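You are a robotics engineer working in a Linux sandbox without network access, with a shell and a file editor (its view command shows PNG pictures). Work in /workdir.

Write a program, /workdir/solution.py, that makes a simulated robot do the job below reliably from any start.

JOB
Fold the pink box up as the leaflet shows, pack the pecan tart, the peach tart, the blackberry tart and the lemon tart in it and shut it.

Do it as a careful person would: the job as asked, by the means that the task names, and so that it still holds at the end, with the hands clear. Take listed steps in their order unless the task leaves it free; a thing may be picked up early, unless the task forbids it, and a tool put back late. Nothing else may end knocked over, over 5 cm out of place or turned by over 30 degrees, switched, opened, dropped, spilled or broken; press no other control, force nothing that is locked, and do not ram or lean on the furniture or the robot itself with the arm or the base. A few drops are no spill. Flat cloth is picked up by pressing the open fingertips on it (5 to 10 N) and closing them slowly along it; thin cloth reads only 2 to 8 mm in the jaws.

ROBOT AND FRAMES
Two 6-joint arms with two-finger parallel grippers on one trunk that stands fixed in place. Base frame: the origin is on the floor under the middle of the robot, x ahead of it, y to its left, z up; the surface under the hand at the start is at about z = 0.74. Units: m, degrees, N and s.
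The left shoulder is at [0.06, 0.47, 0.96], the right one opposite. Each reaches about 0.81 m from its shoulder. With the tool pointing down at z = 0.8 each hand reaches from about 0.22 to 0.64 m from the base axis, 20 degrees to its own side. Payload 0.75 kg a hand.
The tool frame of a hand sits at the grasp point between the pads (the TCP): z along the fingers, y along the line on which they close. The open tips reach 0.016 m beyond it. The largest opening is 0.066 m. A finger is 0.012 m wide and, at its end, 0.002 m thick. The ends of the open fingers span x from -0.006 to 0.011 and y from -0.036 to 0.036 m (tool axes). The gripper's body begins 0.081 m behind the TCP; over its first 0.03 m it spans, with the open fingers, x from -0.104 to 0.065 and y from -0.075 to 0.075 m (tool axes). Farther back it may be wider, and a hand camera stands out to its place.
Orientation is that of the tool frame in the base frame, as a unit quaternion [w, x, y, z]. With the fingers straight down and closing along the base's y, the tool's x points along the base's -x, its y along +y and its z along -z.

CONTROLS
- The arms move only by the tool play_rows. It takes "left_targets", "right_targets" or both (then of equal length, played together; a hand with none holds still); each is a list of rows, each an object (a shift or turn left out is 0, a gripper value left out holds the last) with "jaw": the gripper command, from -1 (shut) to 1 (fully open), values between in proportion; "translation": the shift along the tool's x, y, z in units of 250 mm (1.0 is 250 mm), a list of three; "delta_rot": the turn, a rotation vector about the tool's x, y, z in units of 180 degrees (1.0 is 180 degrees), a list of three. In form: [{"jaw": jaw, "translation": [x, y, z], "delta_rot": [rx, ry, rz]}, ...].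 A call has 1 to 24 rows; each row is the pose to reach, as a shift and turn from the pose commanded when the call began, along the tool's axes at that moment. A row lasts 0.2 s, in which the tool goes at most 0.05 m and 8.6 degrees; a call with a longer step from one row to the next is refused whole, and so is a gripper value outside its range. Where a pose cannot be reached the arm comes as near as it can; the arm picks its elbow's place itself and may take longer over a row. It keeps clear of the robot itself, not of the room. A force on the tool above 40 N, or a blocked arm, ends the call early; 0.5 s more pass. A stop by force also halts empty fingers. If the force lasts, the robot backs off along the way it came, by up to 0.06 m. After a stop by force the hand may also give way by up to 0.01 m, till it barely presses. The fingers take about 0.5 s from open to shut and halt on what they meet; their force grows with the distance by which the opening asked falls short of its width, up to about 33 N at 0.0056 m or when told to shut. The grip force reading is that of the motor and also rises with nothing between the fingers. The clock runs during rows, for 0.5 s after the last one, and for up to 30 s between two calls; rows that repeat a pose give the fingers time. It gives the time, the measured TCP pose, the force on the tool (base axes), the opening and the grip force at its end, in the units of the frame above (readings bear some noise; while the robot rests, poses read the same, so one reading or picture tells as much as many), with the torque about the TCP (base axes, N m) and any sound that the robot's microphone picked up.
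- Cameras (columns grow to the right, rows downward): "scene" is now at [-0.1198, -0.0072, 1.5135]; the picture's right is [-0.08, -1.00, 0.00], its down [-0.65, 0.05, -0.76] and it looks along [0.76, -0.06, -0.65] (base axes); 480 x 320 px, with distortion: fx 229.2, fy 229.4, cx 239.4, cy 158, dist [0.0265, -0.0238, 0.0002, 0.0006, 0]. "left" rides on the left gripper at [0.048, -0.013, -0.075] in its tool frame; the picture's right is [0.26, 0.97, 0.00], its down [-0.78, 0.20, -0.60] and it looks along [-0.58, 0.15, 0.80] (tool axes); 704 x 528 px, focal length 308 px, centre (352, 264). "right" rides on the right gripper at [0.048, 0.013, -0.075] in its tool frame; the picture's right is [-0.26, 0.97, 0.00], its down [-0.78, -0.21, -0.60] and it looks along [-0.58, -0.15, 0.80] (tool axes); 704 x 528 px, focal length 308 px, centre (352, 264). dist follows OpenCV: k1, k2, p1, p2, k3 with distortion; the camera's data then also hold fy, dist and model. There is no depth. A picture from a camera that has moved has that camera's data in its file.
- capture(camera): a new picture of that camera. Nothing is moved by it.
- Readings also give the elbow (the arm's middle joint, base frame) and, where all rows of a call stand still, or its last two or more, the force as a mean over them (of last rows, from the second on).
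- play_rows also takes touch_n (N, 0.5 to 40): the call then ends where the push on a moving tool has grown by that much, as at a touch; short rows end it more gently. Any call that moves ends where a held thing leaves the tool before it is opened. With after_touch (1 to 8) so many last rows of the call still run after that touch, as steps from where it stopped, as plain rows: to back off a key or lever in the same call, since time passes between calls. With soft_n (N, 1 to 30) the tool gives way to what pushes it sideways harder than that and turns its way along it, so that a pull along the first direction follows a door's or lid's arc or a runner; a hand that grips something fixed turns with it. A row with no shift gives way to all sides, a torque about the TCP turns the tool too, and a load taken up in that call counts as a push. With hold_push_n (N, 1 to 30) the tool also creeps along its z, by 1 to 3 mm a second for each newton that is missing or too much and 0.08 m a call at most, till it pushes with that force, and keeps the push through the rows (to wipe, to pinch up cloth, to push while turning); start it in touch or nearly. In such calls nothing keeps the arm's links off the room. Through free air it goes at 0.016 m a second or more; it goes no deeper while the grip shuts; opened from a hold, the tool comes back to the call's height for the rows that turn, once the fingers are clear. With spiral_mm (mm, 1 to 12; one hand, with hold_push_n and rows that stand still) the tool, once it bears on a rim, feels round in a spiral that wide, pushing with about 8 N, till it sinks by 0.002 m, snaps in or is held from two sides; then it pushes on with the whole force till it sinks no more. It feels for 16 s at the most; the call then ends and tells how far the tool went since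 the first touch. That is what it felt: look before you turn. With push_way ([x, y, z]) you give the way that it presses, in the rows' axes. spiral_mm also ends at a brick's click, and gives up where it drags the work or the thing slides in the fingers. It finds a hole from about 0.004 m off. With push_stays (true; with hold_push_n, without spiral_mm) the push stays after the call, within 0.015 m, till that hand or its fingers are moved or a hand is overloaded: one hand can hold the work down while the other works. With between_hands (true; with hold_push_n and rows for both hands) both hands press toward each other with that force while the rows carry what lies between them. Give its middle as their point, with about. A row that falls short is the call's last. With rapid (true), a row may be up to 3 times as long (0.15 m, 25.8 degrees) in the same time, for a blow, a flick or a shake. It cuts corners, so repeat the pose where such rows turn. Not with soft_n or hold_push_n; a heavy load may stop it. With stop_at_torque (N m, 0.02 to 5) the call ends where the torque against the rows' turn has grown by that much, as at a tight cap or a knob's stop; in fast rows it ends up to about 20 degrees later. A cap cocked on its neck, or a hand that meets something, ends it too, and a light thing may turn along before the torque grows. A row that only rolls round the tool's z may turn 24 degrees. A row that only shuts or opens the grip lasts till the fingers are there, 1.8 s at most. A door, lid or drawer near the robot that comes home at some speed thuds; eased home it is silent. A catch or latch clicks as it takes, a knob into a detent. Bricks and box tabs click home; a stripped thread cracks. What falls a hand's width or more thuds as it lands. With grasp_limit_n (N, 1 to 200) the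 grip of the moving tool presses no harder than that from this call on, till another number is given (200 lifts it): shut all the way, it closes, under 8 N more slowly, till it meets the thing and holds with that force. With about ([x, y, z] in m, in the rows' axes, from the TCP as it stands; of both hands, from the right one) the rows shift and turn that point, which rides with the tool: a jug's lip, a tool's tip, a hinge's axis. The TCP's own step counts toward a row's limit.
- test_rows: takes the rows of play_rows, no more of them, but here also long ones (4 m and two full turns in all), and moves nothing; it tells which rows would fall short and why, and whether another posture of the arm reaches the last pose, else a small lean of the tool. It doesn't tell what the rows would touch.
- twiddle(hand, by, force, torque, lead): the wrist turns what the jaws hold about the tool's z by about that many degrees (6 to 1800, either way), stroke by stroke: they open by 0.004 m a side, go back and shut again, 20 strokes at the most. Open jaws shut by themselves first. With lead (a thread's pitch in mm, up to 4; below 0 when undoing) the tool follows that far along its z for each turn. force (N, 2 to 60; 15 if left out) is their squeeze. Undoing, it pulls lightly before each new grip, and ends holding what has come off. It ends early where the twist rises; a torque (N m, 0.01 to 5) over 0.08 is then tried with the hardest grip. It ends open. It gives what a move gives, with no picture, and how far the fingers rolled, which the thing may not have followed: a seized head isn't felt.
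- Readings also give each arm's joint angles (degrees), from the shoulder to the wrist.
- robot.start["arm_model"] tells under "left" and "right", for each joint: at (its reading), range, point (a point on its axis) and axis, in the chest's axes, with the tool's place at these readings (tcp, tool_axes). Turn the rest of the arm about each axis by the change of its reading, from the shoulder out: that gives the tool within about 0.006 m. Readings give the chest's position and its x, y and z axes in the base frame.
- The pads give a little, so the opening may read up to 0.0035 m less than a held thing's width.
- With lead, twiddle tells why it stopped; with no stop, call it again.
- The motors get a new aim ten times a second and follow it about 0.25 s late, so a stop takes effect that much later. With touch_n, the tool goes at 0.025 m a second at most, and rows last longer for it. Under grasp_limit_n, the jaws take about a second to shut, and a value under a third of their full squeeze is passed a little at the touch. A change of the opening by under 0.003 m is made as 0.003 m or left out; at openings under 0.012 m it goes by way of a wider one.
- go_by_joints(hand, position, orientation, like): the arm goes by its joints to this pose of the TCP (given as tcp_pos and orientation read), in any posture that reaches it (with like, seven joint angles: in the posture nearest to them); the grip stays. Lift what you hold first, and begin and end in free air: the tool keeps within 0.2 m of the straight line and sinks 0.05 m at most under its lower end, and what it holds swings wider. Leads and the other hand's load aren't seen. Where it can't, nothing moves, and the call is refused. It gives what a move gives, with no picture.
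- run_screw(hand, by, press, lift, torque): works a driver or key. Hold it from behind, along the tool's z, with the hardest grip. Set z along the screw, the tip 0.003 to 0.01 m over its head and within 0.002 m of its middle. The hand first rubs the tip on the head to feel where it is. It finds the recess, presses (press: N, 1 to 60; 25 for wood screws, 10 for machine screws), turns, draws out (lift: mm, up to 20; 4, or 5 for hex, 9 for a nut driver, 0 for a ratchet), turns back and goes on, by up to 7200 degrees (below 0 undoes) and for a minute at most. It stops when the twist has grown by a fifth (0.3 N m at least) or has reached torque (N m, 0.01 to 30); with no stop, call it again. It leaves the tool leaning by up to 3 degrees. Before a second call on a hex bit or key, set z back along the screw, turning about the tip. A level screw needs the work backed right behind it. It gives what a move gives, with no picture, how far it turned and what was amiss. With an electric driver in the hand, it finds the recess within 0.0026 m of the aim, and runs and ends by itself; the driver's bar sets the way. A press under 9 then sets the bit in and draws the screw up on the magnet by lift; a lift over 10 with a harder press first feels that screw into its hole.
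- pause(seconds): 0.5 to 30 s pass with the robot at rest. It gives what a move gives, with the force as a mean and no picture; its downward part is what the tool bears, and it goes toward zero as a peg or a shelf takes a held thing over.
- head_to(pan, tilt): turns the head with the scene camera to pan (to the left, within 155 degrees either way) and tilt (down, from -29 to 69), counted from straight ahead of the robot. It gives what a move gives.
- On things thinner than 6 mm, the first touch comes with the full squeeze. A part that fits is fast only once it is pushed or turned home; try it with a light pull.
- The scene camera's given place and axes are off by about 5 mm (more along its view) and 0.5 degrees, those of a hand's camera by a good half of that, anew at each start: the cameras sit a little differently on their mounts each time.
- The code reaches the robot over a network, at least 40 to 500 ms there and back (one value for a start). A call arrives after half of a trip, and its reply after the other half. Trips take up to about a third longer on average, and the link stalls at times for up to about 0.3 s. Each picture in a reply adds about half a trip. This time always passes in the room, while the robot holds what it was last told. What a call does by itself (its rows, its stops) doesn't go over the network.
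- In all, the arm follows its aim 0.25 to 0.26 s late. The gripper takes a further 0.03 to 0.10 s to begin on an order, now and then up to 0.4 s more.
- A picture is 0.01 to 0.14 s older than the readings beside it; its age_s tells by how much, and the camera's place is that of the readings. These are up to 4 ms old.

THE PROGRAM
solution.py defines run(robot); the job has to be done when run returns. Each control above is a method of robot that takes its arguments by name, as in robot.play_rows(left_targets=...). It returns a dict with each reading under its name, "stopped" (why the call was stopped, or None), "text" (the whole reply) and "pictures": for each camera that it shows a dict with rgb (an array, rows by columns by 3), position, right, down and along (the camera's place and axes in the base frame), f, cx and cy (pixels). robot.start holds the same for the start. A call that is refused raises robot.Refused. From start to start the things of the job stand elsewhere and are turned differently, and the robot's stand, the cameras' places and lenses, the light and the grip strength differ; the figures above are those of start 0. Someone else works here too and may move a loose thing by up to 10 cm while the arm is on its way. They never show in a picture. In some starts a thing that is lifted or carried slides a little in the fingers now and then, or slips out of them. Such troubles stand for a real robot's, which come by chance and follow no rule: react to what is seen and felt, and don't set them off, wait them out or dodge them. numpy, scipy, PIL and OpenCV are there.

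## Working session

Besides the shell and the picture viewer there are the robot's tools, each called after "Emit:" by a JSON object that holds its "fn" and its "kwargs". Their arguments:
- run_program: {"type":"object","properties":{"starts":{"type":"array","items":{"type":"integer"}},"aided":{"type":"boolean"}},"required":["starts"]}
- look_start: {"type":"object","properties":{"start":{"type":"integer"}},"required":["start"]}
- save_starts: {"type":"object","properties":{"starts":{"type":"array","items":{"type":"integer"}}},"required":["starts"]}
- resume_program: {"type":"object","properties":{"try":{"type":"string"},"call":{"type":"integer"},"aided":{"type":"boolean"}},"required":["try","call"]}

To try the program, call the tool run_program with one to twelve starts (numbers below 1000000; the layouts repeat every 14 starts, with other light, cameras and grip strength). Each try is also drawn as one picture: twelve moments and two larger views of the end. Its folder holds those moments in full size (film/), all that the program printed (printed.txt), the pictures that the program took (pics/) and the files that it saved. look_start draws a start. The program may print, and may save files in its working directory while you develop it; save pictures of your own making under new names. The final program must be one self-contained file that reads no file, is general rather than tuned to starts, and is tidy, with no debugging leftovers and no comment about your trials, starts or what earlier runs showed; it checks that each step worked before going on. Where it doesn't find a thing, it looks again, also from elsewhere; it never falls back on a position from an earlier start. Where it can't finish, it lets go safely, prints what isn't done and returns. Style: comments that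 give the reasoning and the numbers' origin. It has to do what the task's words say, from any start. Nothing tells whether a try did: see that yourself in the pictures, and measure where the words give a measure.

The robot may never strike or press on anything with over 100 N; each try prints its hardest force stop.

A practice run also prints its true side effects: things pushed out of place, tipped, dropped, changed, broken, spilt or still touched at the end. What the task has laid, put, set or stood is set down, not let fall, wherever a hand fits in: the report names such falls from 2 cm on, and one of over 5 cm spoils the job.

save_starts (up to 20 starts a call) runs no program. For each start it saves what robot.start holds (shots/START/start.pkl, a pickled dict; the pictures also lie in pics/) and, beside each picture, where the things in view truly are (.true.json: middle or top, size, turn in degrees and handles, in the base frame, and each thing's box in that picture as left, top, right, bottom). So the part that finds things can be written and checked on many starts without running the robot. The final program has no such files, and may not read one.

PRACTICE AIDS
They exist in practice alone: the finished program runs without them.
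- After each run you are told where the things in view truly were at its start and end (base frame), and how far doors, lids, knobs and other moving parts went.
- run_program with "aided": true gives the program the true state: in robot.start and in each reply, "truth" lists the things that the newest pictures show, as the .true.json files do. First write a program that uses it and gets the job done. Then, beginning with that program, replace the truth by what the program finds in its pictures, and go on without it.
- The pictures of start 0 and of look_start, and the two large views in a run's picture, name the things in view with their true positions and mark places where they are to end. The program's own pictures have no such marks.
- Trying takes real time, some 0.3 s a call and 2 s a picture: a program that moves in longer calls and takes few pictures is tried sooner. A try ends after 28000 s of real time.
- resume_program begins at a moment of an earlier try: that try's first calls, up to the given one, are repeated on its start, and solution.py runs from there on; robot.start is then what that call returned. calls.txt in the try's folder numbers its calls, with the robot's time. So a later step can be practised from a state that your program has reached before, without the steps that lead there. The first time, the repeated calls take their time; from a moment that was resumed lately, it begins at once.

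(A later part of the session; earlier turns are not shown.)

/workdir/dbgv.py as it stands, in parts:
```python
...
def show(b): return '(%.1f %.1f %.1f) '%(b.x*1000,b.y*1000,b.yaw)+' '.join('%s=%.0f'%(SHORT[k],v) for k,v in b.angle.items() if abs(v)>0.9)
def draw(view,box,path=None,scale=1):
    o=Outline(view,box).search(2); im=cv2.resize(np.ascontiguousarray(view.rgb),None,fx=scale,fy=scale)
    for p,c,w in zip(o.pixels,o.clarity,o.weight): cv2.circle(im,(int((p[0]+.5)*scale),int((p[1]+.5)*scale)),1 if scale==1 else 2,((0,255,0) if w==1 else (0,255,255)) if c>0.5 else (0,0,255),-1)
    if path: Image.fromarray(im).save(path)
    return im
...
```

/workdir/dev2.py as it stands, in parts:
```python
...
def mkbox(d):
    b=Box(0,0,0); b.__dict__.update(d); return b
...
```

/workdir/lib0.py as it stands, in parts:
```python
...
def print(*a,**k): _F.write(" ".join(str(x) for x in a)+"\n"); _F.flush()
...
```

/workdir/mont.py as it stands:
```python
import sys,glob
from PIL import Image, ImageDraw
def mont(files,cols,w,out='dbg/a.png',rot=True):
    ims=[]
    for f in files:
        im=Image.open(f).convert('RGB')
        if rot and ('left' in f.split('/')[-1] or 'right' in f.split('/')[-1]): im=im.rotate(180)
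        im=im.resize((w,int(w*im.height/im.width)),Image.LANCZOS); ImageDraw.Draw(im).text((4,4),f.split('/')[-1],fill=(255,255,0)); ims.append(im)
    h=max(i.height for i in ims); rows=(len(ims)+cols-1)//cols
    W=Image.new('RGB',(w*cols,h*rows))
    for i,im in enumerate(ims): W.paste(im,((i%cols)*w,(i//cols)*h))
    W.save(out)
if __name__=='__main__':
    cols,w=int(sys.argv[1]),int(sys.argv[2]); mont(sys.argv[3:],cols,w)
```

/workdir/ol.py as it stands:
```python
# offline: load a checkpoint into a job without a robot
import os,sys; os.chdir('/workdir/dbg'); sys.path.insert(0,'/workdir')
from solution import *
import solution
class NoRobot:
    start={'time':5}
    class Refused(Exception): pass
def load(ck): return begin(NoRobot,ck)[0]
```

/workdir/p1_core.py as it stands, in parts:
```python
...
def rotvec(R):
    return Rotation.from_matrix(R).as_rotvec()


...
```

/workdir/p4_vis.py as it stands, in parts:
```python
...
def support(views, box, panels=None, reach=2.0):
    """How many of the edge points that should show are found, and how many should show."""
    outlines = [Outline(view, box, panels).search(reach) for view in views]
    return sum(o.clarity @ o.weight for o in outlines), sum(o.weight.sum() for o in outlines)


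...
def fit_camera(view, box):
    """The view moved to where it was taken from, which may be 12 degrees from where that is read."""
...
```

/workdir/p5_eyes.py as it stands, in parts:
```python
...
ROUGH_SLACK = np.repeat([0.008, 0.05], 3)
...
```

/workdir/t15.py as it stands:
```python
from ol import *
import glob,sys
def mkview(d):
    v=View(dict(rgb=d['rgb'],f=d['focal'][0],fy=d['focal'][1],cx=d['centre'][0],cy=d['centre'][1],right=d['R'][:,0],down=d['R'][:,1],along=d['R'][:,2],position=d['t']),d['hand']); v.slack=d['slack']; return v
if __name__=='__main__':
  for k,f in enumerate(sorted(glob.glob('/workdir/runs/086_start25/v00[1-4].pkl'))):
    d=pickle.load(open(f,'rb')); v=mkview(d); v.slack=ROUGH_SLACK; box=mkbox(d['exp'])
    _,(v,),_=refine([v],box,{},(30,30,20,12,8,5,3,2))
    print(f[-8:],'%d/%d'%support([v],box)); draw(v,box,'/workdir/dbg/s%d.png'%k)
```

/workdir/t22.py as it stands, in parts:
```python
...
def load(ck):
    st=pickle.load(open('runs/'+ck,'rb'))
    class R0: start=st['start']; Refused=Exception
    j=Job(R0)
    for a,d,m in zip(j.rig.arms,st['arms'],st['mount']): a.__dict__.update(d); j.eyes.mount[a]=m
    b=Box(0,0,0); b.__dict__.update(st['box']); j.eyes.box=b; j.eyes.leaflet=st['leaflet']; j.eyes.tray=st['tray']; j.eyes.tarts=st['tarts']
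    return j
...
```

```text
truly, at the start (base frame, m): pink box middle [0.434, 0.19, 0.741], turned -159.0 degrees; pecan tart middle [0.645, -0.215, 0.755], turned -143.0 degrees; pink box inside top [0.435, 0.189, 0.743], turned -159.0 degrees; peach tart middle [0.58, -0.264, 0.755], turned -106.0 degrees; blackberry tart middle [0.699, -0.287, 0.755], turned -69.0 degrees; lemon tart middle [0.634, -0.336, 0.755], turned -32.0 degrees; pink box right back ear middle [0.378, 0.054, 0.741], turned to 0.0 degrees (shut 90.0, open 0.0); pink box right side middle [0.339, 0.153, 0.741], turned to -0.0 degrees (shut 90.0, open 0.0); pink box back wall middle [0.473, 0.091, 0.741], turned to -0.0 degrees (shut 90.0, open 0.0); pink box right lid wing middle [0.426, -0.041, 0.741], turned to 0.0 degrees (shut 90.0, open 0.0); pink box right front ear middle [0.3, 0.253, 0.741], turned to -0.0 degrees (shut 90.0, open 0.0); pink box lid middle [0.511, -0.004, 0.741], turned to 0.0 degrees (shut 90.0, open 0.0); pink box front wall middle [0.395, 0.29, 0.741], turned to -0.0 degrees (shut 90.0, open 0.0); pink box left back ear middle [0.568, 0.128, 0.741], turned to 0.0 degrees (shut 90.0, open 0.0); pink box left side middle [0.529, 0.228, 0.741], turned to -0.0 degrees (shut 90.0, open 0.0); pink box wall top middle [0.384, 0.317, 0.741], turned to -0.0 degrees (shut 90.0, open 0.0)
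truly, at the end (base frame, m): pink box middle [0.423, -0.039, 0.741], turned 1.0 degrees; pecan tart middle [0.448, -0.009, 0.754], turned -128.0 degrees; peach tart middle [0.393, -0.008, 0.754], turned 28.0 degrees; blackberry tart middle [0.452, -0.067, 0.754], turned -129.0 degrees; pink box wall top middle [0.424, -0.117, 0.793], turned to 80.0 degrees (shut 90.0, open 0.0); pink box front wall middle [0.424, -0.121, 0.767], turned to 89.5 degrees (shut 90.0, open 0.0); pink box inner wall middle [0.424, -0.114, 0.768], turned to 99.0 degrees (shut 90.0, open 0.0); pink box lid flap middle [0.424, -0.109, 0.771], turned to 87.1 degrees (shut 90.0, open 0.0); small baking sheet middle [0.639, -0.275, 0.744], turned -143.0 degrees
truly, parts that move: pink box right back ear turns from 90 (shut) to 0 (open) degrees: 0 at the start, -32.2 to 150.1 on the way, 89.4 at the end; pink box right side turns from 90 (shut) to 0 (open) degrees: -0 at the start, -0 to 148.4 on the way, 89.8 at the end; pink box back wall turns from 90 (shut) to 0 (open) degrees: -0 at the start, -0.6 to 89.8 on the way, 87.5 at the end; pink box right lid wing turns from 90 (shut) to 0 (open) degrees: 0 at the start, 0 to 160.3 on the way, 90.4 at the end; pink box right front ear turns from 90 (shut) to 0 (open) degrees: -0 at the start, -32.3 to 150.1 on the way, 89.6 at the end; pink box lid turns from 90 (shut) to 0 (open) degrees: 0 at the start, -1.5 to 92.6 on the way, 92.6 at the end; pink box front wall turns from 90 (shut) to 0 (open) degrees: -0 at the start, -0 to 90.7 on the way, 89.5 at the end; pink box left back ear turns from 90 (shut) to 0 (open) degrees: 0 at the start, -16.5 to 146.5 on the way, 89.4 at the end

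start 58: the program ran to its end; ended at 1043 s after 486 calls; force stops 0; side effects: none; picture: runs/097_start58/film.png
truly, at the start (base frame, m): pink box middle [0.366, 0.053, 0.741], turned -15.0 degrees; pecan tart middle [0.363, -0.354, 0.755], turned -2.0 degrees; pink box inside top [0.366, 0.055, 0.743], turned -15.0 degrees; peach tart middle [0.445, -0.356, 0.755], turned 35.0 degrees; blackberry tart middle [0.365, -0.264, 0.755], turned 72.0 degrees; lemon tart middle [0.447, -0.266, 0.755], turned 109.0 degrees; pink box left front ear middle [0.239, -0.024, 0.741], turned to -0.0 degrees (shut 90.0, open 0.0); pink box front wall middle [0.338, -0.05, 0.741], turned to -0.0 degrees (shut 90.0, open 0.0); pink box wall top middle [0.33, -0.078, 0.741], turned to -0.0 degrees (shut 90.0, open 0.0); pink box inner wall middle [0.323, -0.106, 0.741], turned to 0.0 degrees (shut 90.0, open 0.0); pink box left side middle [0.267, 0.08, 0.741], turned to -0.0 degrees (shut 90.0, open 0.0); small baking sheet middle [0.405, -0.31, 0.744], turned -2.0 degrees; pink box right front ear middle [0.436, -0.077, 0.741], turned to -0.0 degrees (shut 90.0, open 0.0); pink box right side middle [0.464, 0.027, 0.741], turned to -0.0 degrees (shut 90.0, open 0.0); pink box left back ear middle [0.295, 0.183, 0.741], turned to 0.0 degrees (shut 90.0, open 0.0); pink box back wall middle [0.394, 0.157, 0.741], turned to -0.0 degrees (shut 90.0, open 0.0)
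truly, at the end (base frame, m): pink box middle [0.416, -0.046, 0.741], turned 0.0 degrees; pecan tart middle [0.386, -0.015, 0.754], turned -46.0 degrees; peach tart middle [0.443, -0.014, 0.754], turned 51.0 degrees; lemon tart middle [0.445, -0.074, 0.754], turned -146.0 degrees; small baking sheet middle [0.405, -0.31, 0.744], turned -2.0 degrees; pink box wall top middle [0.416, -0.125, 0.793], turned to 81.1 degrees (shut 90.0, open 0.0); pink box front wall middle [0.416, -0.128, 0.767], turned to 89.5 degrees (shut 90.0, open 0.0); pink box inner wall middle [0.416, -0.121, 0.768], turned to 98.0 degrees (shut 90.0, open 0.0); pink box lid flap middle [0.416, -0.116, 0.773], turned to 87.5 degrees (shut 90.0, open 0.0)
truly, parts that move: pink box left front ear turns from 90 (shut) to 0 (open) degrees: -0 at the start, -26.7 to 148.5 on the way, 89.6 at the end; pink box front wall turns from 90 (shut) to 0 (open) degrees: -0 at the start, -0 to 90.7 on the way, 89.5 at the end; pink box wall top turns from 90 (shut) to 0 (open) degrees: -0 at the start, -0.1 to 98.8 on the way, 81.1 at the end; pink box inner wall turns from 90 (shut) to 0 (open) degrees: 0 at the start, -0.1 to 110.3 on the way, 98 at the end; pink box left side turns from 90 (shut) to 0 (open) degrees: -0 at the start, -0 to 146 on the way, 89.5 at the end; pink box right front ear turns from 90 (shut) to 0 (open) degrees: -0 at the start, -23 to 150.9 on the way, 89.6 at the end; pink box right side turns from 90 (shut) to 0 (open) degrees: -0 at the start, -0 to 146.9 on the way, 89.5 at the end; pink box left back ear turns from 90 (shut) to 0 (open) degrees: 0 at the start, -26.7 to 149.2 on the way, 89.4 at the end

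start 59: the program ran to its end; ended at 1282 s after 586 calls; force stops 0; side effects: none; picture: runs/097_start59/film.png
truly, at the start (base frame, m): pink box middle [0.469, 0.258, 0.741], turned 24.0 degrees; pecan tart middle [0.511, -0.235, 0.755], turned -88.0 degrees; pink box inside top [0.468, 0.26, 0.743], turned 24.0 degrees; peach tart middle [0.514, -0.317, 0.755], turned -51.0 degrees; blackberry tart middle [0.601, -0.231, 0.755], turned -14.0 degrees; lemon tart middle [0.604, -0.313, 0.755], turned 23.0 degrees; pink box left front ear middle [0.419, 0.119, 0.741], turned to -0.0 degrees (shut 90.0, open 0.0); small baking sheet middle [0.558, -0.274, 0.744], turned -88.0 degrees; pink box left side middle [0.375, 0.217, 0.741], turned to -0.0 degrees (shut 90.0, open 0.0); pink box wall top middle [0.524, 0.134, 0.741], turned to -0.0 degrees (shut 90.0, open 0.0); pink box front wall middle [0.512, 0.16, 0.741], turned to -0.0 degrees (shut 90.0, open 0.0); pink box inner wall middle [0.535, 0.108, 0.741], turned to 0.0 degrees (shut 90.0, open 0.0); pink box left back ear middle [0.333, 0.315, 0.741], turned to 0.0 degrees (shut 90.0, open 0.0); pink box right front ear middle [0.606, 0.201, 0.741], turned to -0.0 degrees (shut 90.0, open 0.0); pink box back wall middle [0.426, 0.356, 0.741], turned to -0.0 degrees (shut 90.0, open 0.0); pink box right side middle [0.563, 0.299, 0.741], turned to -0.0 degrees (shut 90.0, open 0.0)
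truly, at the end (base frame, m): pink box middle [0.431, -0.058, 0.741], turned 3.0 degrees; pecan tart middle [0.407, -0.053, 0.754], turned -98.0 degrees; pink box inside top [0.431, -0.056, 0.743], turned 3.0 degrees; peach tart middle [0.459, -0.054, 0.754], turned 118.0 degrees; blackberry tart middle [0.456, -0.105, 0.754], turned 127.0 degrees; lemon tart middle [0.402, -0.106, 0.754], turned 54.0 degrees; small baking sheet middle [0.558, -0.274, 0.744], turned -88.0 degrees; pink box wall top middle [0.436, -0.137, 0.793], turned to 80.8 degrees (shut 90.0, open 0.0); pink box front wall middle [0.436, -0.14, 0.767], turned to 89.5 degrees (shut 90.0, open 0.0); pink box inner wall middle [0.435, -0.133, 0.768], turned to 98.3 degrees (shut 90.0, open 0.0); pink box lid middle [0.425, 0.051, 0.843], turned to 70.7 degrees (shut 90.0, open 0.0); pink box left lid wing middle [0.354, 0.028, 0.842], turned to 88.8 degrees (shut 90.0, open 0.0); pink box lid flap middle [0.427, 0.015, 0.921], turned to 68.6 degrees (shut 90.0, open 0.0); pink box left side middle [0.354, -0.062, 0.767], turned to 88.6 degrees (shut 90.0, open 0.0)
truly, parts that move: pink box left front ear turns from 90 (shut) to 0 (open) degrees: -0 at the start, -23.7 to 149.3 on the way, 89.9 at the end; pink box left side turns from 90 (shut) to 0 (open) degrees: -0 at the start, -0 to 145 on the way, 88.6 at the end; pink box wall top turns from 90 (shut) to 0 (open) degrees: -0 at the start, -0.1 to 98.4 on the way, 80.8 at the end; pink box front wall turns from 90 (shut) to 0 (open) degrees: -0 at the start, -0 to 90.5 on the way, 89.5 at the end; pink box inner wall turns from 90 (shut) to 0 (open) degrees: 0 at the start, 0 to 110.4 on the way, 98.3 at the end; pink box left back ear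 turns from 90 (shut) to 0 (open) degrees: 0 at the start, -23.7 to 172 on the way, 103.6 at the end; pink box right front ear turns from 90 (shut) to 0 (open) degrees: -0 at the start, -47.4 to 152.7 on the way, 89.9 at the end; pink box back wall turns from 90 (shut) to 0 (open) degrees: -0 at the start, -0.9 to 31 on the way, 31 at the end

start 60: the program ran to its end; ended at 1332 s after 570 calls; force stops 0; side effects: none; picture: runs/097_start60/film.png
truly, at the start (base frame, m): pink box middle [0.392, 0.07, 0.741], turned -31.0 degrees; pecan tart middle [0.587, -0.27, 0.755], turned 166.0 degrees; pink box inside top [0.393, 0.071, 0.743], turned -31.0 degrees; peach tart middle [0.507, -0.251, 0.755], turned -157.0 degrees; blackberry tart middle [0.566, -0.358, 0.755], turned -120.0 degrees; lemon tart middle [0.486, -0.338, 0.755], turned -83.0 degrees; pink box left side middle [0.305, 0.123, 0.741], turned to -0.0 degrees (shut 90.0, open 0.0); pink box front wall middle [0.337, -0.022, 0.741], turned to -0.0 degrees (shut 90.0, open 0.0); pink box left front ear middle [0.249, 0.031, 0.741], turned to -0.0 degrees (shut 90.0, open 0.0); pink box wall top middle [0.322, -0.046, 0.741], turned to -0.0 degrees (shut 90.0, open 0.0); pink box inner wall middle [0.307, -0.071, 0.741], turned to 0.0 degrees (shut 90.0, open 0.0); pink box right side middle [0.48, 0.017, 0.741], turned to -0.0 degrees (shut 90.0, open 0.0); pink box back wall middle [0.448, 0.162, 0.741], turned to -0.0 degrees (shut 90.0, open 0.0); pink box left back ear middle [0.36, 0.214, 0.741], turned to 0.0 degrees (shut 90.0, open 0.0); pink box right front ear middle [0.424, -0.075, 0.741], turned to -0.0 degrees (shut 90.0, open 0.0); small baking sheet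 middle [0.537, -0.304, 0.744], turned 166.0 degrees
truly, at the end (base frame, m): pink box middle [0.42, -0.039, 0.741], turned 1.0 degrees; pecan tart middle [0.389, -0.009, 0.754], turned 117.0 degrees; peach tart middle [0.45, -0.007, 0.754], turned 21.0 degrees; blackberry tart middle [0.45, -0.066, 0.754], turned 1.0 degrees; small baking sheet middle [0.536, -0.304, 0.744], turned 166.0 degrees; pink box wall top middle [0.421, -0.118, 0.793], turned to 80.7 degrees (shut 90.0, open 0.0); pink box front wall middle [0.421, -0.121, 0.767], turned to 89.5 degrees (shut 90.0, open 0.0); pink box inner wall middle [0.421, -0.114, 0.768], turned to 98.4 degrees (shut 90.0, open 0.0); pink box lid flap middle [0.421, -0.11, 0.767], turned to 87.1 degrees (shut 90.0, open 0.0)
truly, parts that move: pink box left side turns from 90 (shut) to 0 (open) degrees: -0 at the start, -0 to 146.8 on the way, 89.5 at the end; pink box front wall turns from 90 (shut) to 0 (open) degrees: -0 at the start, -0 to 90.5 on the way, 89.5 at the end; pink box left front ear turns from 90 (shut) to 0 (open) degrees: -0 at the start, -27.9 to 148.2 on the way, 89.6 at the end; pink box wall top turns from 90 (shut) to 0 (open) degrees: -0 at the start, -0.2 to 97.5 on the way, 80.7 at the end; pink box inner wall turns from 90 (shut) to 0 (open) degrees: 0 at the start, -0.1 to 111.4 on the way, 98.4 at the end; pink box right side turns from 90 (shut) to 0 (open) degrees: -0 at the start, -0 to 138.1 on the way, 89.5 at the end; pink box back wall turns from 90 (shut) to 0 (open) degrees: -0 at the start, -1 to 90 on the way, 88.9 at the end; pink box left back ear turns from 90 (shut) to 0 (open) degrees: 0 at the start, -27.9 to 146.2 on the way, 89.5 at the end

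start 63: the program ran to its end; ended at 100 s after 59 calls; force stops 0; side effects: none; picture: runs/097_start63/film.png
truly, at the start (base frame, m): pink box middle [0.421, 0.044, 0.741], turned 46.0 degrees; pecan tart middle [0.345, -0.341, 0.755], turned -8.0 degrees; pink box inside top [0.42, 0.046, 0.743], turned 46.0 degrees; peach tart middle [0.426, -0.352, 0.755], turned 29.0 degrees; blackberry tart middle [0.357, -0.252, 0.755], turned 66.0 degrees; lemon tart middle [0.438, -0.263, 0.755], turned 103.0 degrees; pink box left side middle [0.35, -0.029, 0.741], turned to 0.0 degrees (shut 90.0, open 0.0); pink box left back ear middle [0.273, 0.045, 0.741], turned to 0.0 degrees (shut 90.0, open 0.0); pink box back wall middle [0.344, 0.119, 0.741], turned to -0.0 degrees (shut 90.0, open 0.0); small baking sheet middle [0.392, -0.302, 0.744], turned -8.0 degrees; pink box left front ear middle [0.428, -0.104, 0.741], turned to -0.0 degrees (shut 90.0, open 0.0); pink box front wall middle [0.498, -0.03, 0.741], turned to -0.0 degrees (shut 90.0, open 0.0); pink box right side middle [0.492, 0.118, 0.741], turned to -0.0 degrees (shut 90.0, open 0.0); pink box left lid wing middle [0.204, 0.125, 0.741], turned to 0.0 degrees (shut 90.0, open 0.0); pink box right back ear middle [0.415, 0.192, 0.741], turned to 0.0 degrees (shut 90.0, open 0.0); pink box wall top middle [0.519, -0.05, 0.741], turned to -0.0 degrees (shut 90.0, open 0.0)
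truly, at the end (base frame, m): pink box middle [0.421, 0.044, 0.741], turned 46.0 degrees; pecan tart middle [0.345, -0.341, 0.755], turned -8.0 degrees; pink box inside top [0.42, 0.046, 0.743], turned 46.0 degrees; peach tart middle [0.426, -0.352, 0.755], turned 29.0 degrees; blackberry tart middle [0.357, -0.252, 0.755], turned 66.0 degrees; lemon tart middle [0.438, -0.263, 0.755], turned 103.0 degrees; small baking sheet middle [0.392, -0.302, 0.744], turned -8.0 degrees; pink box right lid wing middle [0.331, 0.258, 0.741], turned to 0.0 degrees (shut 90.0, open 0.0); pink box lid flap middle [0.2, 0.257, 0.741], turned to -0.0 degrees (shut 90.0, open 0.0); pink box lid middle [0.27, 0.189, 0.741], turned to -0.0 degrees (shut 90.0, open 0.0); pink box right back ear middle [0.415, 0.192, 0.741], turned to 0.0 degrees (shut 90.0, open 0.0); pink box back wall middle [0.344, 0.119, 0.741], turned to -0.0 degrees (shut 90.0, open 0.0); pink box left lid wing middle [0.204, 0.125, 0.741], turned to 0.0 degrees (shut 90.0, open 0.0); pink box left front ear middle [0.428, -0.104, 0.741], turned to -0.0 degrees (shut 90.0, open 0.0); pink box right side middle [0.492, 0.118, 0.741], turned to -0.0 degrees (shut 90.0, open 0.0)
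truly, parts that move: pink box left side turns from 90 (shut) to 0 (open) degrees: 0 at the start, 0 to 0 on the way, 0 at the end; pink box left back ear turns from 90 (shut) to 0 (open) degrees: 0 at the start, 0 to 0 on the way, 0 at the end; pink box back wall turns from 90 (shut) to 0 (open) degrees: -0 at the start, -0 to -0 on the way, -0 at the end; pink box left front ear turns from 90 (shut) to 0 (open) degrees: -0 at the start, -0 to -0 on the way, -0 at the end; pink box front wall turns from 90 (shut) to 0 (open) degrees: -0 at the start, -0 to -0 on the way, -0 at the end; pink box right side turns from 90 (shut) to 0 (open) degrees: -0 at the start, -0 to -0 on the way, -0 at the end; pink box left lid wing turns from 90 (shut) to 0 (open) degrees: 0 at the start, 0 to 0 on the way, 0 at the end; pink box right back ear turns from 90 (shut) to 0 (open) degrees: 0 at the start, 0 to 0 on the way, 0 at the end

start 76: the program ran to its end; ended at 1264 s after 593 calls; force stops 1, the hardest at 40 N; side effects: none; picture: runs/097_start76/film.png
truly, at the start (base frame, m): pink box middle [0.468, 0.008, 0.741], turned 6.0 degrees; pecan tart middle [0.444, -0.359, 0.755], turned 104.0 degrees; pink box inside top [0.467, 0.01, 0.743], turned 6.0 degrees; peach tart middle [0.425, -0.279, 0.755], turned 141.0 degrees; blackberry tart middle [0.357, -0.38, 0.755], turned 178.0 degrees; lemon tart middle [0.337, -0.3, 0.755], turned -145.0 degrees; pink box left side middle [0.366, -0.003, 0.741], turned to -0.0 degrees (shut 90.0, open 0.0); pink box left back ear middle [0.355, 0.103, 0.741], turned to 0.0 degrees (shut 90.0, open 0.0); pink box left front ear middle [0.378, -0.11, 0.741], turned to -0.0 degrees (shut 90.0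, open 0.0); pink box back wall middle [0.456, 0.115, 0.741], turned to -0.0 degrees (shut 90.0, open 0.0); pink box front wall middle [0.479, -0.098, 0.741], turned to -0.0 degrees (shut 90.0, open 0.0); pink box wall top middle [0.482, -0.127, 0.741], turned to -0.0 degrees (shut 90.0, open 0.0); pink box inner wall middle [0.485, -0.155, 0.741], turned to 0.0 degrees (shut 90.0, open 0.0); pink box left lid wing middle [0.354, 0.21, 0.741], turned to 0.0 degrees (shut 90.0, open 0.0); pink box right side middle [0.569, 0.019, 0.741], turned to -0.0 degrees (shut 90.0, open 0.0); pink box lid middle [0.445, 0.216, 0.741], turned to 0.0 degrees (shut 90.0, open 0.0)
truly, at the end (base frame, m): pink box middle [0.425, -0.039, 0.741], turned 1.0 degrees; pecan tart middle [0.393, -0.007, 0.754], turned -121.0 degrees; peach tart middle [0.455, -0.008, 0.754], turned 140.0 degrees; lemon tart middle [0.453, -0.065, 0.754], turned -40.0 degrees; small baking sheet middle [0.391, -0.33, 0.744], turned 104.0 degrees; pink box wall top middle [0.426, -0.118, 0.793], turned to 80.5 degrees (shut 90.0, open 0.0); pink box front wall middle [0.426, -0.121, 0.767], turned to 89.5 degrees (shut 90.0, open 0.0); pink box inner wall middle [0.426, -0.114, 0.768], turned to 98.6 degrees (shut 90.0, open 0.0); pink box lid flap middle [0.426, -0.109, 0.771], turned to 87.1 degrees (shut 90.0, open 0.0); spindle holder middle [0.45, 0.77, 0.769], turned -90.0 degrees
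truly, parts that move: pink box left side turns from 90 (shut) to 0 (open) degrees: -0 at the start, -0 to 142.1 on the way, 89.5 at the end; pink box left back ear turns from 90 (shut) to 0 (open) degrees: 0 at the start, -16.2 to 145.3 on the way, 89.4 at the end; pink box left front ear turns from 90 (shut) to 0 (open) degrees: -0 at the start, -16.3 to 147.6 on the way, 89.6 at the end; pink box back wall turns from 90 (shut) to 0 (open) degrees: -0 at the start, -0.2 to 90.3 on the way, 87.5 at the end; pink box front wall turns from 90 (shut) to 0 (open) degrees: -0 at the start, -0 to 90.5 on the way, 89.5 at the end; pink box wall top turns from 90 (shut) to 0 (open) degrees: -0 at the start, -0.2 to 98.8 on the way, 80.5 at the end; pink box inner wall turns from 90 (shut) to 0 (open) degrees: 0 at the start, -0.1 to 106.1 on the way, 98.6 at the end; pink box left lid wing turns from 90 (shut) to 0 (open) degrees: 0 at the start, 0 to 157.6 on the way, 88.7 at the end

start 78: the program ran to its end; ended at 1390 s after 617 calls; force stops 2, the hardest at 40 N; side effects: none; picture: runs/097_start78/film.png
truly, at the start (base frame, m): pink box middle [0.445, 0.049, 0.741], turned 1.0 degrees; pecan tart middle [0.453, -0.267, 0.755], turned -179.0 degrees; pink box inside top [0.445, 0.051, 0.743], turned 1.0 degrees; peach tart middle [0.371, -0.269, 0.755], turned -142.0 degrees; blackberry tart middle [0.455, -0.357, 0.755], turned -105.0 degrees; lemon tart middle [0.373, -0.359, 0.755], turned -68.0 degrees; pink box left side middle [0.343, 0.048, 0.741], turned to -0.0 degrees (shut 90.0, open 0.0); pink box left front ear middle [0.344, -0.059, 0.741], turned to -0.0 degrees (shut 90.0, open 0.0); pink box left back ear middle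 [0.342, 0.155, 0.741], turned to 0.0 degrees (shut 90.0, open 0.0); small baking sheet middle [0.413, -0.313, 0.744], turned -179.0 degrees; pink box front wall middle [0.446, -0.058, 0.741], turned to -0.0 degrees (shut 90.0, open 0.0); pink box wall top middle [0.446, -0.087, 0.741], turned to -0.0 degrees (shut 90.0, open 0.0); pink box back wall middle [0.444, 0.157, 0.741], turned to -0.0 degrees (shut 90.0, open 0.0); pink box inner wall middle [0.446, -0.115, 0.741], turned to 0.0 degrees (shut 90.0, open 0.0); pink box left lid wing middle [0.351, 0.261, 0.741], turned to 0.0 degrees (shut 90.0, open 0.0); pink box right side middle [0.547, 0.05, 0.741], turned to -0.0 degrees (shut 90.0, open 0.0)
truly, at the end (base frame, m): pink box middle [0.419, -0.042, 0.741], turned 1.0 degrees; pecan tart middle [0.387, -0.011, 0.754], turned 121.0 degrees; peach tart middle [0.449, -0.013, 0.754], turned 40.0 degrees; blackberry tart middle [0.449, -0.07, 0.754], turned 14.0 degrees; small baking sheet middle [0.413, -0.313, 0.744], turned -179.0 degrees; pink box wall top middle [0.421, -0.121, 0.793], turned to 80.2 degrees (shut 90.0, open 0.0); pink box front wall middle [0.421, -0.124, 0.767], turned to 89.5 degrees (shut 90.0, open 0.0); pink box inner wall middle [0.421, -0.117, 0.768], turned to 98.9 degrees (shut 90.0, open 0.0); pink box lid flap middle [0.421, -0.113, 0.771], turned to 87.1 degrees (shut 90.0, open 0.0)
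truly, parts that move: pink box left side turns from 90 (shut) to 0 (open) degrees: -0 at the start, -0 to 142.1 on the way, 89.5 at the end; pink box left front ear turns from 90 (shut) to 0 (open) degrees: -0 at the start, -14.1 to 147.1 on the way, 89.6 at the end; pink box left back ear turns from 90 (shut) to 0 (open) degrees: 0 at the start, -14.1 to 144.4 on the way, 89.4 at the end; pink box front wall turns from 90 (shut) to 0 (open) degrees: -0 at the start, -0 to 90.6 on the way, 89.5 at the end; pink box wall top turns from 90 (shut) to 0 (open) degrees: -0 at the start, -0.1 to 98.7 on the way, 80.2 at the end; pink box back wall turns from 90 (shut) to 0 (open) degrees: -0 at the start, -0.5 to 90.4 on the way, 87.5 at the end; pink box inner wall turns from 90 (shut) to 0 (open) degrees: 0 at the start, -0.1 to 110.4 on the way, 98.9 at the end; pink box left lid wing turns from 90 (shut) to 0 (open) degrees: 0 at the start, 0 to 160.2 on the way, 91 at the end

start 72: the program ran to its end; ended at 1246 s after 525 calls; force stops 0; side effects: none; picture: runs/097_start72/film.png
truly, at the start (base frame, m): pink box middle [0.366, 0.053, 0.741], turned -15.0 degrees; pecan tart middle [0.363, -0.354, 0.755], turned -2.0 degrees; pink box inside top [0.366, 0.055, 0.743], turned -15.0 degrees; peach tart middle [0.445, -0.356, 0.755], turned 35.0 degrees; blackberry tart middle [0.365, -0.264, 0.755], turned 72.0 degrees; lemon tart middle [0.447, -0.266, 0.755], turned 109.0 degrees; pink box left front ear middle [0.239, -0.024, 0.741], turned to -0.0 degrees (shut 90.0, open 0.0); pink box front wall middle [0.338, -0.05, 0.741], turned to -0.0 degrees (shut 90.0, open 0.0); pink box wall top middle [0.33, -0.078, 0.741], turned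 to -0.0 degrees (shut 90.0, open 0.0); pink box left side middle [0.267, 0.08, 0.741], turned to -0.0 degrees (shut 90.0, open 0.0); pink box inner wall middle [0.323, -0.106, 0.741], turned to 0.0 degrees (shut 90.0, open 0.0); pink box right front ear middle [0.436, -0.077, 0.741], turned to -0.0 degrees (shut 90.0, open 0.0); pink box right side middle [0.464, 0.027, 0.741], turned to -0.0 degrees (shut 90.0, open 0.0); pink box left back ear middle [0.295, 0.183, 0.741], turned to 0.0 degrees (shut 90.0, open 0.0); pink box back wall middle [0.394, 0.157, 0.741], turned to -0.0 degrees (shut 90.0, open 0.0); pink box right back ear middle [0.492, 0.13, 0.741], turned to 0.0 degrees (shut 90.0, open 0.0)
truly, at the end (base frame, m): pink box middle [0.416, -0.045, 0.741], turned 0.0 degrees; pecan tart middle [0.445, -0.013, 0.754], turned 30.0 degrees; peach tart middle [0.387, -0.014, 0.754], turned 122.0 degrees; blackberry tart middle [0.446, -0.075, 0.754], turned 177.0 degrees; small baking sheet middle [0.405, -0.31, 0.744], turned -2.0 degrees; pink box wall top middle [0.416, -0.124, 0.793], turned to 79.9 degrees (shut 90.0, open 0.0); pink box front wall middle [0.416, -0.127, 0.767], turned to 89.5 degrees (shut 90.0, open 0.0); pink box inner wall middle [0.416, -0.12, 0.768], turned to 99.1 degrees (shut 90.0, open 0.0); pink box lid flap middle [0.416, -0.115, 0.772], turned to 87.4 degrees (shut 90.0, open 0.0)
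truly, parts that move: pink box left front ear turns from 90 (shut) to 0 (open) degrees: -0 at the start, -28 to 148.3 on the way, 89.6 at the end; pink box front wall turns from 90 (shut) to 0 (open) degrees: -0 at the start, -0 to 90.6 on the way, 89.5 at the end; pink box wall top turns from 90 (shut) to 0 (open) degrees: -0 at the start, -0.1 to 99 on the way, 79.9 at the end; pink box left side turns from 90 (shut) to 0 (open) degrees: -0 at the start, -0 to 147.1 on the way, 89.5 at the end; pink box inner wall turns from 90 (shut) to 0 (open) degrees: 0 at the start, 0 to 110.6 on the way, 99.1 at the end; pink box right front ear turns from 90 (shut) to 0 (open) degrees: -0 at the start, -25.3 to 152.6 on the way, 89.6 at the end; pink box right side turns from 90 (shut) to 0 (open) degrees: -0 at the start, -0 to 147.6 on the way, 91 at the end; pink box left back ear turns from 90 (shut) to 0 (open) degrees: 0 at the start, -27.9 to 153.3 on the way, 89.4 at the end

start 75: the program ran to its end; ended at 1562 s after 600 calls; force stops 1, the hardest at 40 N; side effects: none; picture: runs/097_start75/film.png
truly, at the start (base frame, m): pink box middle [0.477, 0.072, 0.741], turned -9.0 degrees; pecan tart middle [0.458, -0.381, 0.755], turned 41.0 degrees; pink box inside top [0.478, 0.074, 0.743], turned -9.0 degrees; peach tart middle [0.52, -0.328, 0.755], turned 78.0 degrees; blackberry tart middle [0.399, -0.313, 0.755], turned 115.0 degrees; lemon tart middle [0.461, -0.26, 0.755], turned 152.0 degrees; small baking sheet middle [0.459, -0.32, 0.744], turned 41.0 degrees; pink box left side middle [0.376, 0.088, 0.741], turned to -0.0 degrees (shut 90.0, open 0.0); pink box left front ear middle [0.36, -0.018, 0.741], turned to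 -0.0 degrees (shut 90.0, open 0.0); pink box front wall middle [0.461, -0.034, 0.741], turned to -0.0 degrees (shut 90.0, open 0.0); pink box wall top middle [0.456, -0.062, 0.741], turned to -0.0 degrees (shut 90.0, open 0.0); pink box left back ear middle [0.393, 0.194, 0.741], turned to 0.0 degrees (shut 90.0, open 0.0); pink box inner wall middle [0.452, -0.09, 0.741], turned to 0.0 degrees (shut 90.0, open 0.0); pink box back wall middle [0.494, 0.178, 0.741], turned to -0.0 degrees (shut 90.0, open 0.0); pink box right side middle [0.578, 0.056, 0.741], turned to -0.0 degrees (shut 90.0, open 0.0); pink box right front ear middle [0.561, -0.05, 0.741], turned to -0.0 degrees (shut 90.0, open 0.0)
truly, at the end (base frame, m): pink box middle [0.419, -0.043, 0.741], turned 1.0 degrees; pecan tart middle [0.447, -0.009, 0.754], turned -122.0 degrees; peach tart middle [0.388, -0.01, 0.754], turned -150.0 degrees; blackberry tart middle [0.387, -0.07, 0.754], turned 138.0 degrees; lemon tart middle [0.451, -0.072, 0.754], turned -101.0 degrees; small baking sheet middle [0.459, -0.32, 0.744], turned 41.0 degrees; pink box wall top middle [0.42, -0.121, 0.793], turned to 80.2 degrees (shut 90.0, open 0.0); pink box front wall middle [0.42, -0.124, 0.767], turned to 89.5 degrees (shut 90.0, open 0.0); pink box inner wall middle [0.42, -0.117, 0.768], turned to 98.9 degrees (shut 90.0, open 0.0); pink box lid flap middle [0.42, -0.113, 0.765], turned to 86.9 degrees (shut 90.0, open 0.0)
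truly, parts that move: pink box left side turns from 90 (shut) to 0 (open) degrees: -0 at the start, -0 to 147.1 on the way, 89.5 at the end; pink box left front ear turns from 90 (shut) to 0 (open) degrees: -0 at the start, -28.1 to 148 on the way, 89.6 at the end; pink box front wall turns from 90 (shut) to 0 (open) degrees: -0 at the start, -0 to 90.5 on the way, 89.5 at the end; pink box wall top turns from 90 (shut) to 0 (open) degrees: -0 at the start, -0.1 to 97.5 on the way, 80.2 at the end; pink box left back ear turns from 90 (shut) to 0 (open) degrees: 0 at the start, -28.1 to 149.5 on the way, 89.5 at the end; pink box inner wall turns from 90 (shut) to 0 (open) degrees: 0 at the start, -0.1 to 112.6 on the way, 98.9 at the end; pink box back wall turns from 90 (shut) to 0 (open) degrees: -0 at the start, -0.6 to 90.5 on the way, 89.2 at the end; pink box right side turns from 90 (shut) to 0 (open) degrees: -0 at the start, -0 to 147.7 on the way, 89.6 at the end
```

```bash
cd /workdir; for d in runs/097_*; do echo == $d; grep -E "TROUBLE|GAVE|Error|File|END" $d/log.txt | cut -c1-170; done; cut -c1-200 runs/097_start63/log.txt | head -40
```

```text
== runs/097_start52
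#530 END  (420.0 -40.0 1.0) FE-=90 FW=90 WT=80 IW=99 FL=87
== runs/097_start54
TROUBLE #201 : the arm was stopped: stopped in row 18 (left hand): the arm was blocked; the commanded pose is now the measured one @ turn_in_front_ears carry move play
TROUBLE #218 : the box is not as it should be @ recover review follow look
TROUBLE #233 : the box is not as it should be @ recover review follow look
TROUBLE #249 : the box is not as it should be @ recover review follow look
GAVE UP turn in the front ears
== runs/097_start56
#571 END  (420.0 -41.0 1.0) FW=90 WT=80 IW=99 FL=87
== runs/097_start57
#528 END  (423.0 -39.0 1.0) FW=90 WT=80 IW=99 FL=87
== runs/097_start58
#486 END  (416.0 -46.0 0.0) FW=90 WT=81 IW=98 FL=88
== runs/097_start59
TROUBLE #544 : the lid doesn't stay shut @ shut
#586 END  (431.0 -58.0 3.0) S-=89 FW=90 WT=81 IW=98 LID=71 W-=89 FL=69
== runs/097_start60
#570 END  (420.0 -39.0 1.0) FE+=90 FW=90 WT=81 IW=98 FL=87
== runs/097_start63
TROUBLE #13 : the box is not where it was seen @ get_bearings calibrate survey
TROUBLE #27 : the box is not where it was seen @ get_bearings calibrate survey
TROUBLE #41 : the box is not where it was seen @ get_bearings calibrate survey
TROUBLE #55 : the box is not where it was seen @ get_bearings calibrate survey
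GAVE UP find the things
== runs/097_start72
#525 END  (416.0 -45.0 0.0) FW=90 WT=80 IW=99 FL=87
== runs/097_start75
TROUBLE #276 : the box is not as it should be @ raise_back tip_back look
TROUBLE #291 : the box is not as it should be @ recover review follow look
#600 END  (419.0 -43.0 1.0) FE+=90 FW=90 WT=80 IW=99 FL=87
== runs/097_start76
#593 END  (425.0 -39.0 1.0) FW=90 WT=80 IW=99 FL=87
== runs/097_start78
#617 END  (419.0 -42.0 1.0) FE-=90 FW=90 WT=80 IW=99 FL=87
scores 2.3135128 2.2015924 1.2791661 [0.608 0.14  0.74 ] [ 0.384 -0.312  0.74 ]
TROUBLE #13 : the box is not where it was seen @ get_bearings calibrate survey
#14 state  (421.0 44.0 46.0) 
   anchor 16 left [-1.1  0.9  0.2]
   anchor 17 right [-1.9 -1.4 -0.3]
scores 2.3158417 2.1990023 1.275509 [0.608 0.14  0.74 ] [ 0.384 -0.312  0.74 ]
TROUBLE #27 : the box is not where it was seen @ get_bearings calibrate survey
#28 state  (421.0 44.0 46.0) 
   anchor 30 left [ 0.6  0.3 -1.5]
   anchor 31 right [-0.9 -1.3  0.4]
scores 2.316872 2.2005043 1.2765288 [0.608 0.14  0.74 ] [ 0.384 -0.312  0.74 ]
TROUBLE #41 : the box is not where it was seen @ get_bearings calibrate survey
#42 state  (421.0 44.0 46.0) 
   anchor 44 left [ 1.3 -0.6  1.7]
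   anchor 45 right [-0.8 -1.3  1. ]
scores 2.3155847 2.2023988 1.2708668 [0.608 0.14  0.74 ] [ 0.384 -0.312  0.74 ]
TROUBLE #55 : the box is not where it was seen @ get_bearings calibrate survey
#56 state  (421.0 44.0 46.0) 
GAVE UP find the things
```

```bash
cd /workdir && cat > t27.py <<'E'
from t15 import *
import sys
for k,f in enumerate(sorted(glob.glob('/workdir/runs/097_start63/v00[1-4].pkl'))):
    d=pickle.load(open(f,'rb')); v=mkview(d); v.slack=ROUGH_SLACK; box=mkbox(d['exp'])
    w=fit_camera(v,box)
    print(f[-8:],show(box),'%d/%d'%support([w],box),np.degrees(rotvec(w.R@v.R.T)).round(1),((w.t-v.t)*1000).round()); draw(w,box,'/workdir/dbg/s%d.png'%k)
E
python3 t27.py; python3 mont.py 2 600 dbg/s[0-3].png
```

```text
v001.pkl (412.0 32.0 45.0)  192/261 [ 3.8 -3.   1.7] [-15. -21.  -6.]
v002.pkl (412.0 32.0 45.0)  125/217 [-0.1 -5.   1.2] [-12. -18.  -6.]
v003.pkl (412.0 32.0 45.0)  99/190 [-3.9 -1.6  0.1] [-15. -18.   6.]
v004.pkl (412.0 32.0 45.0)  109/218 [-0.3 -3.7  1.2] [ -9. -17.  -5.]
```

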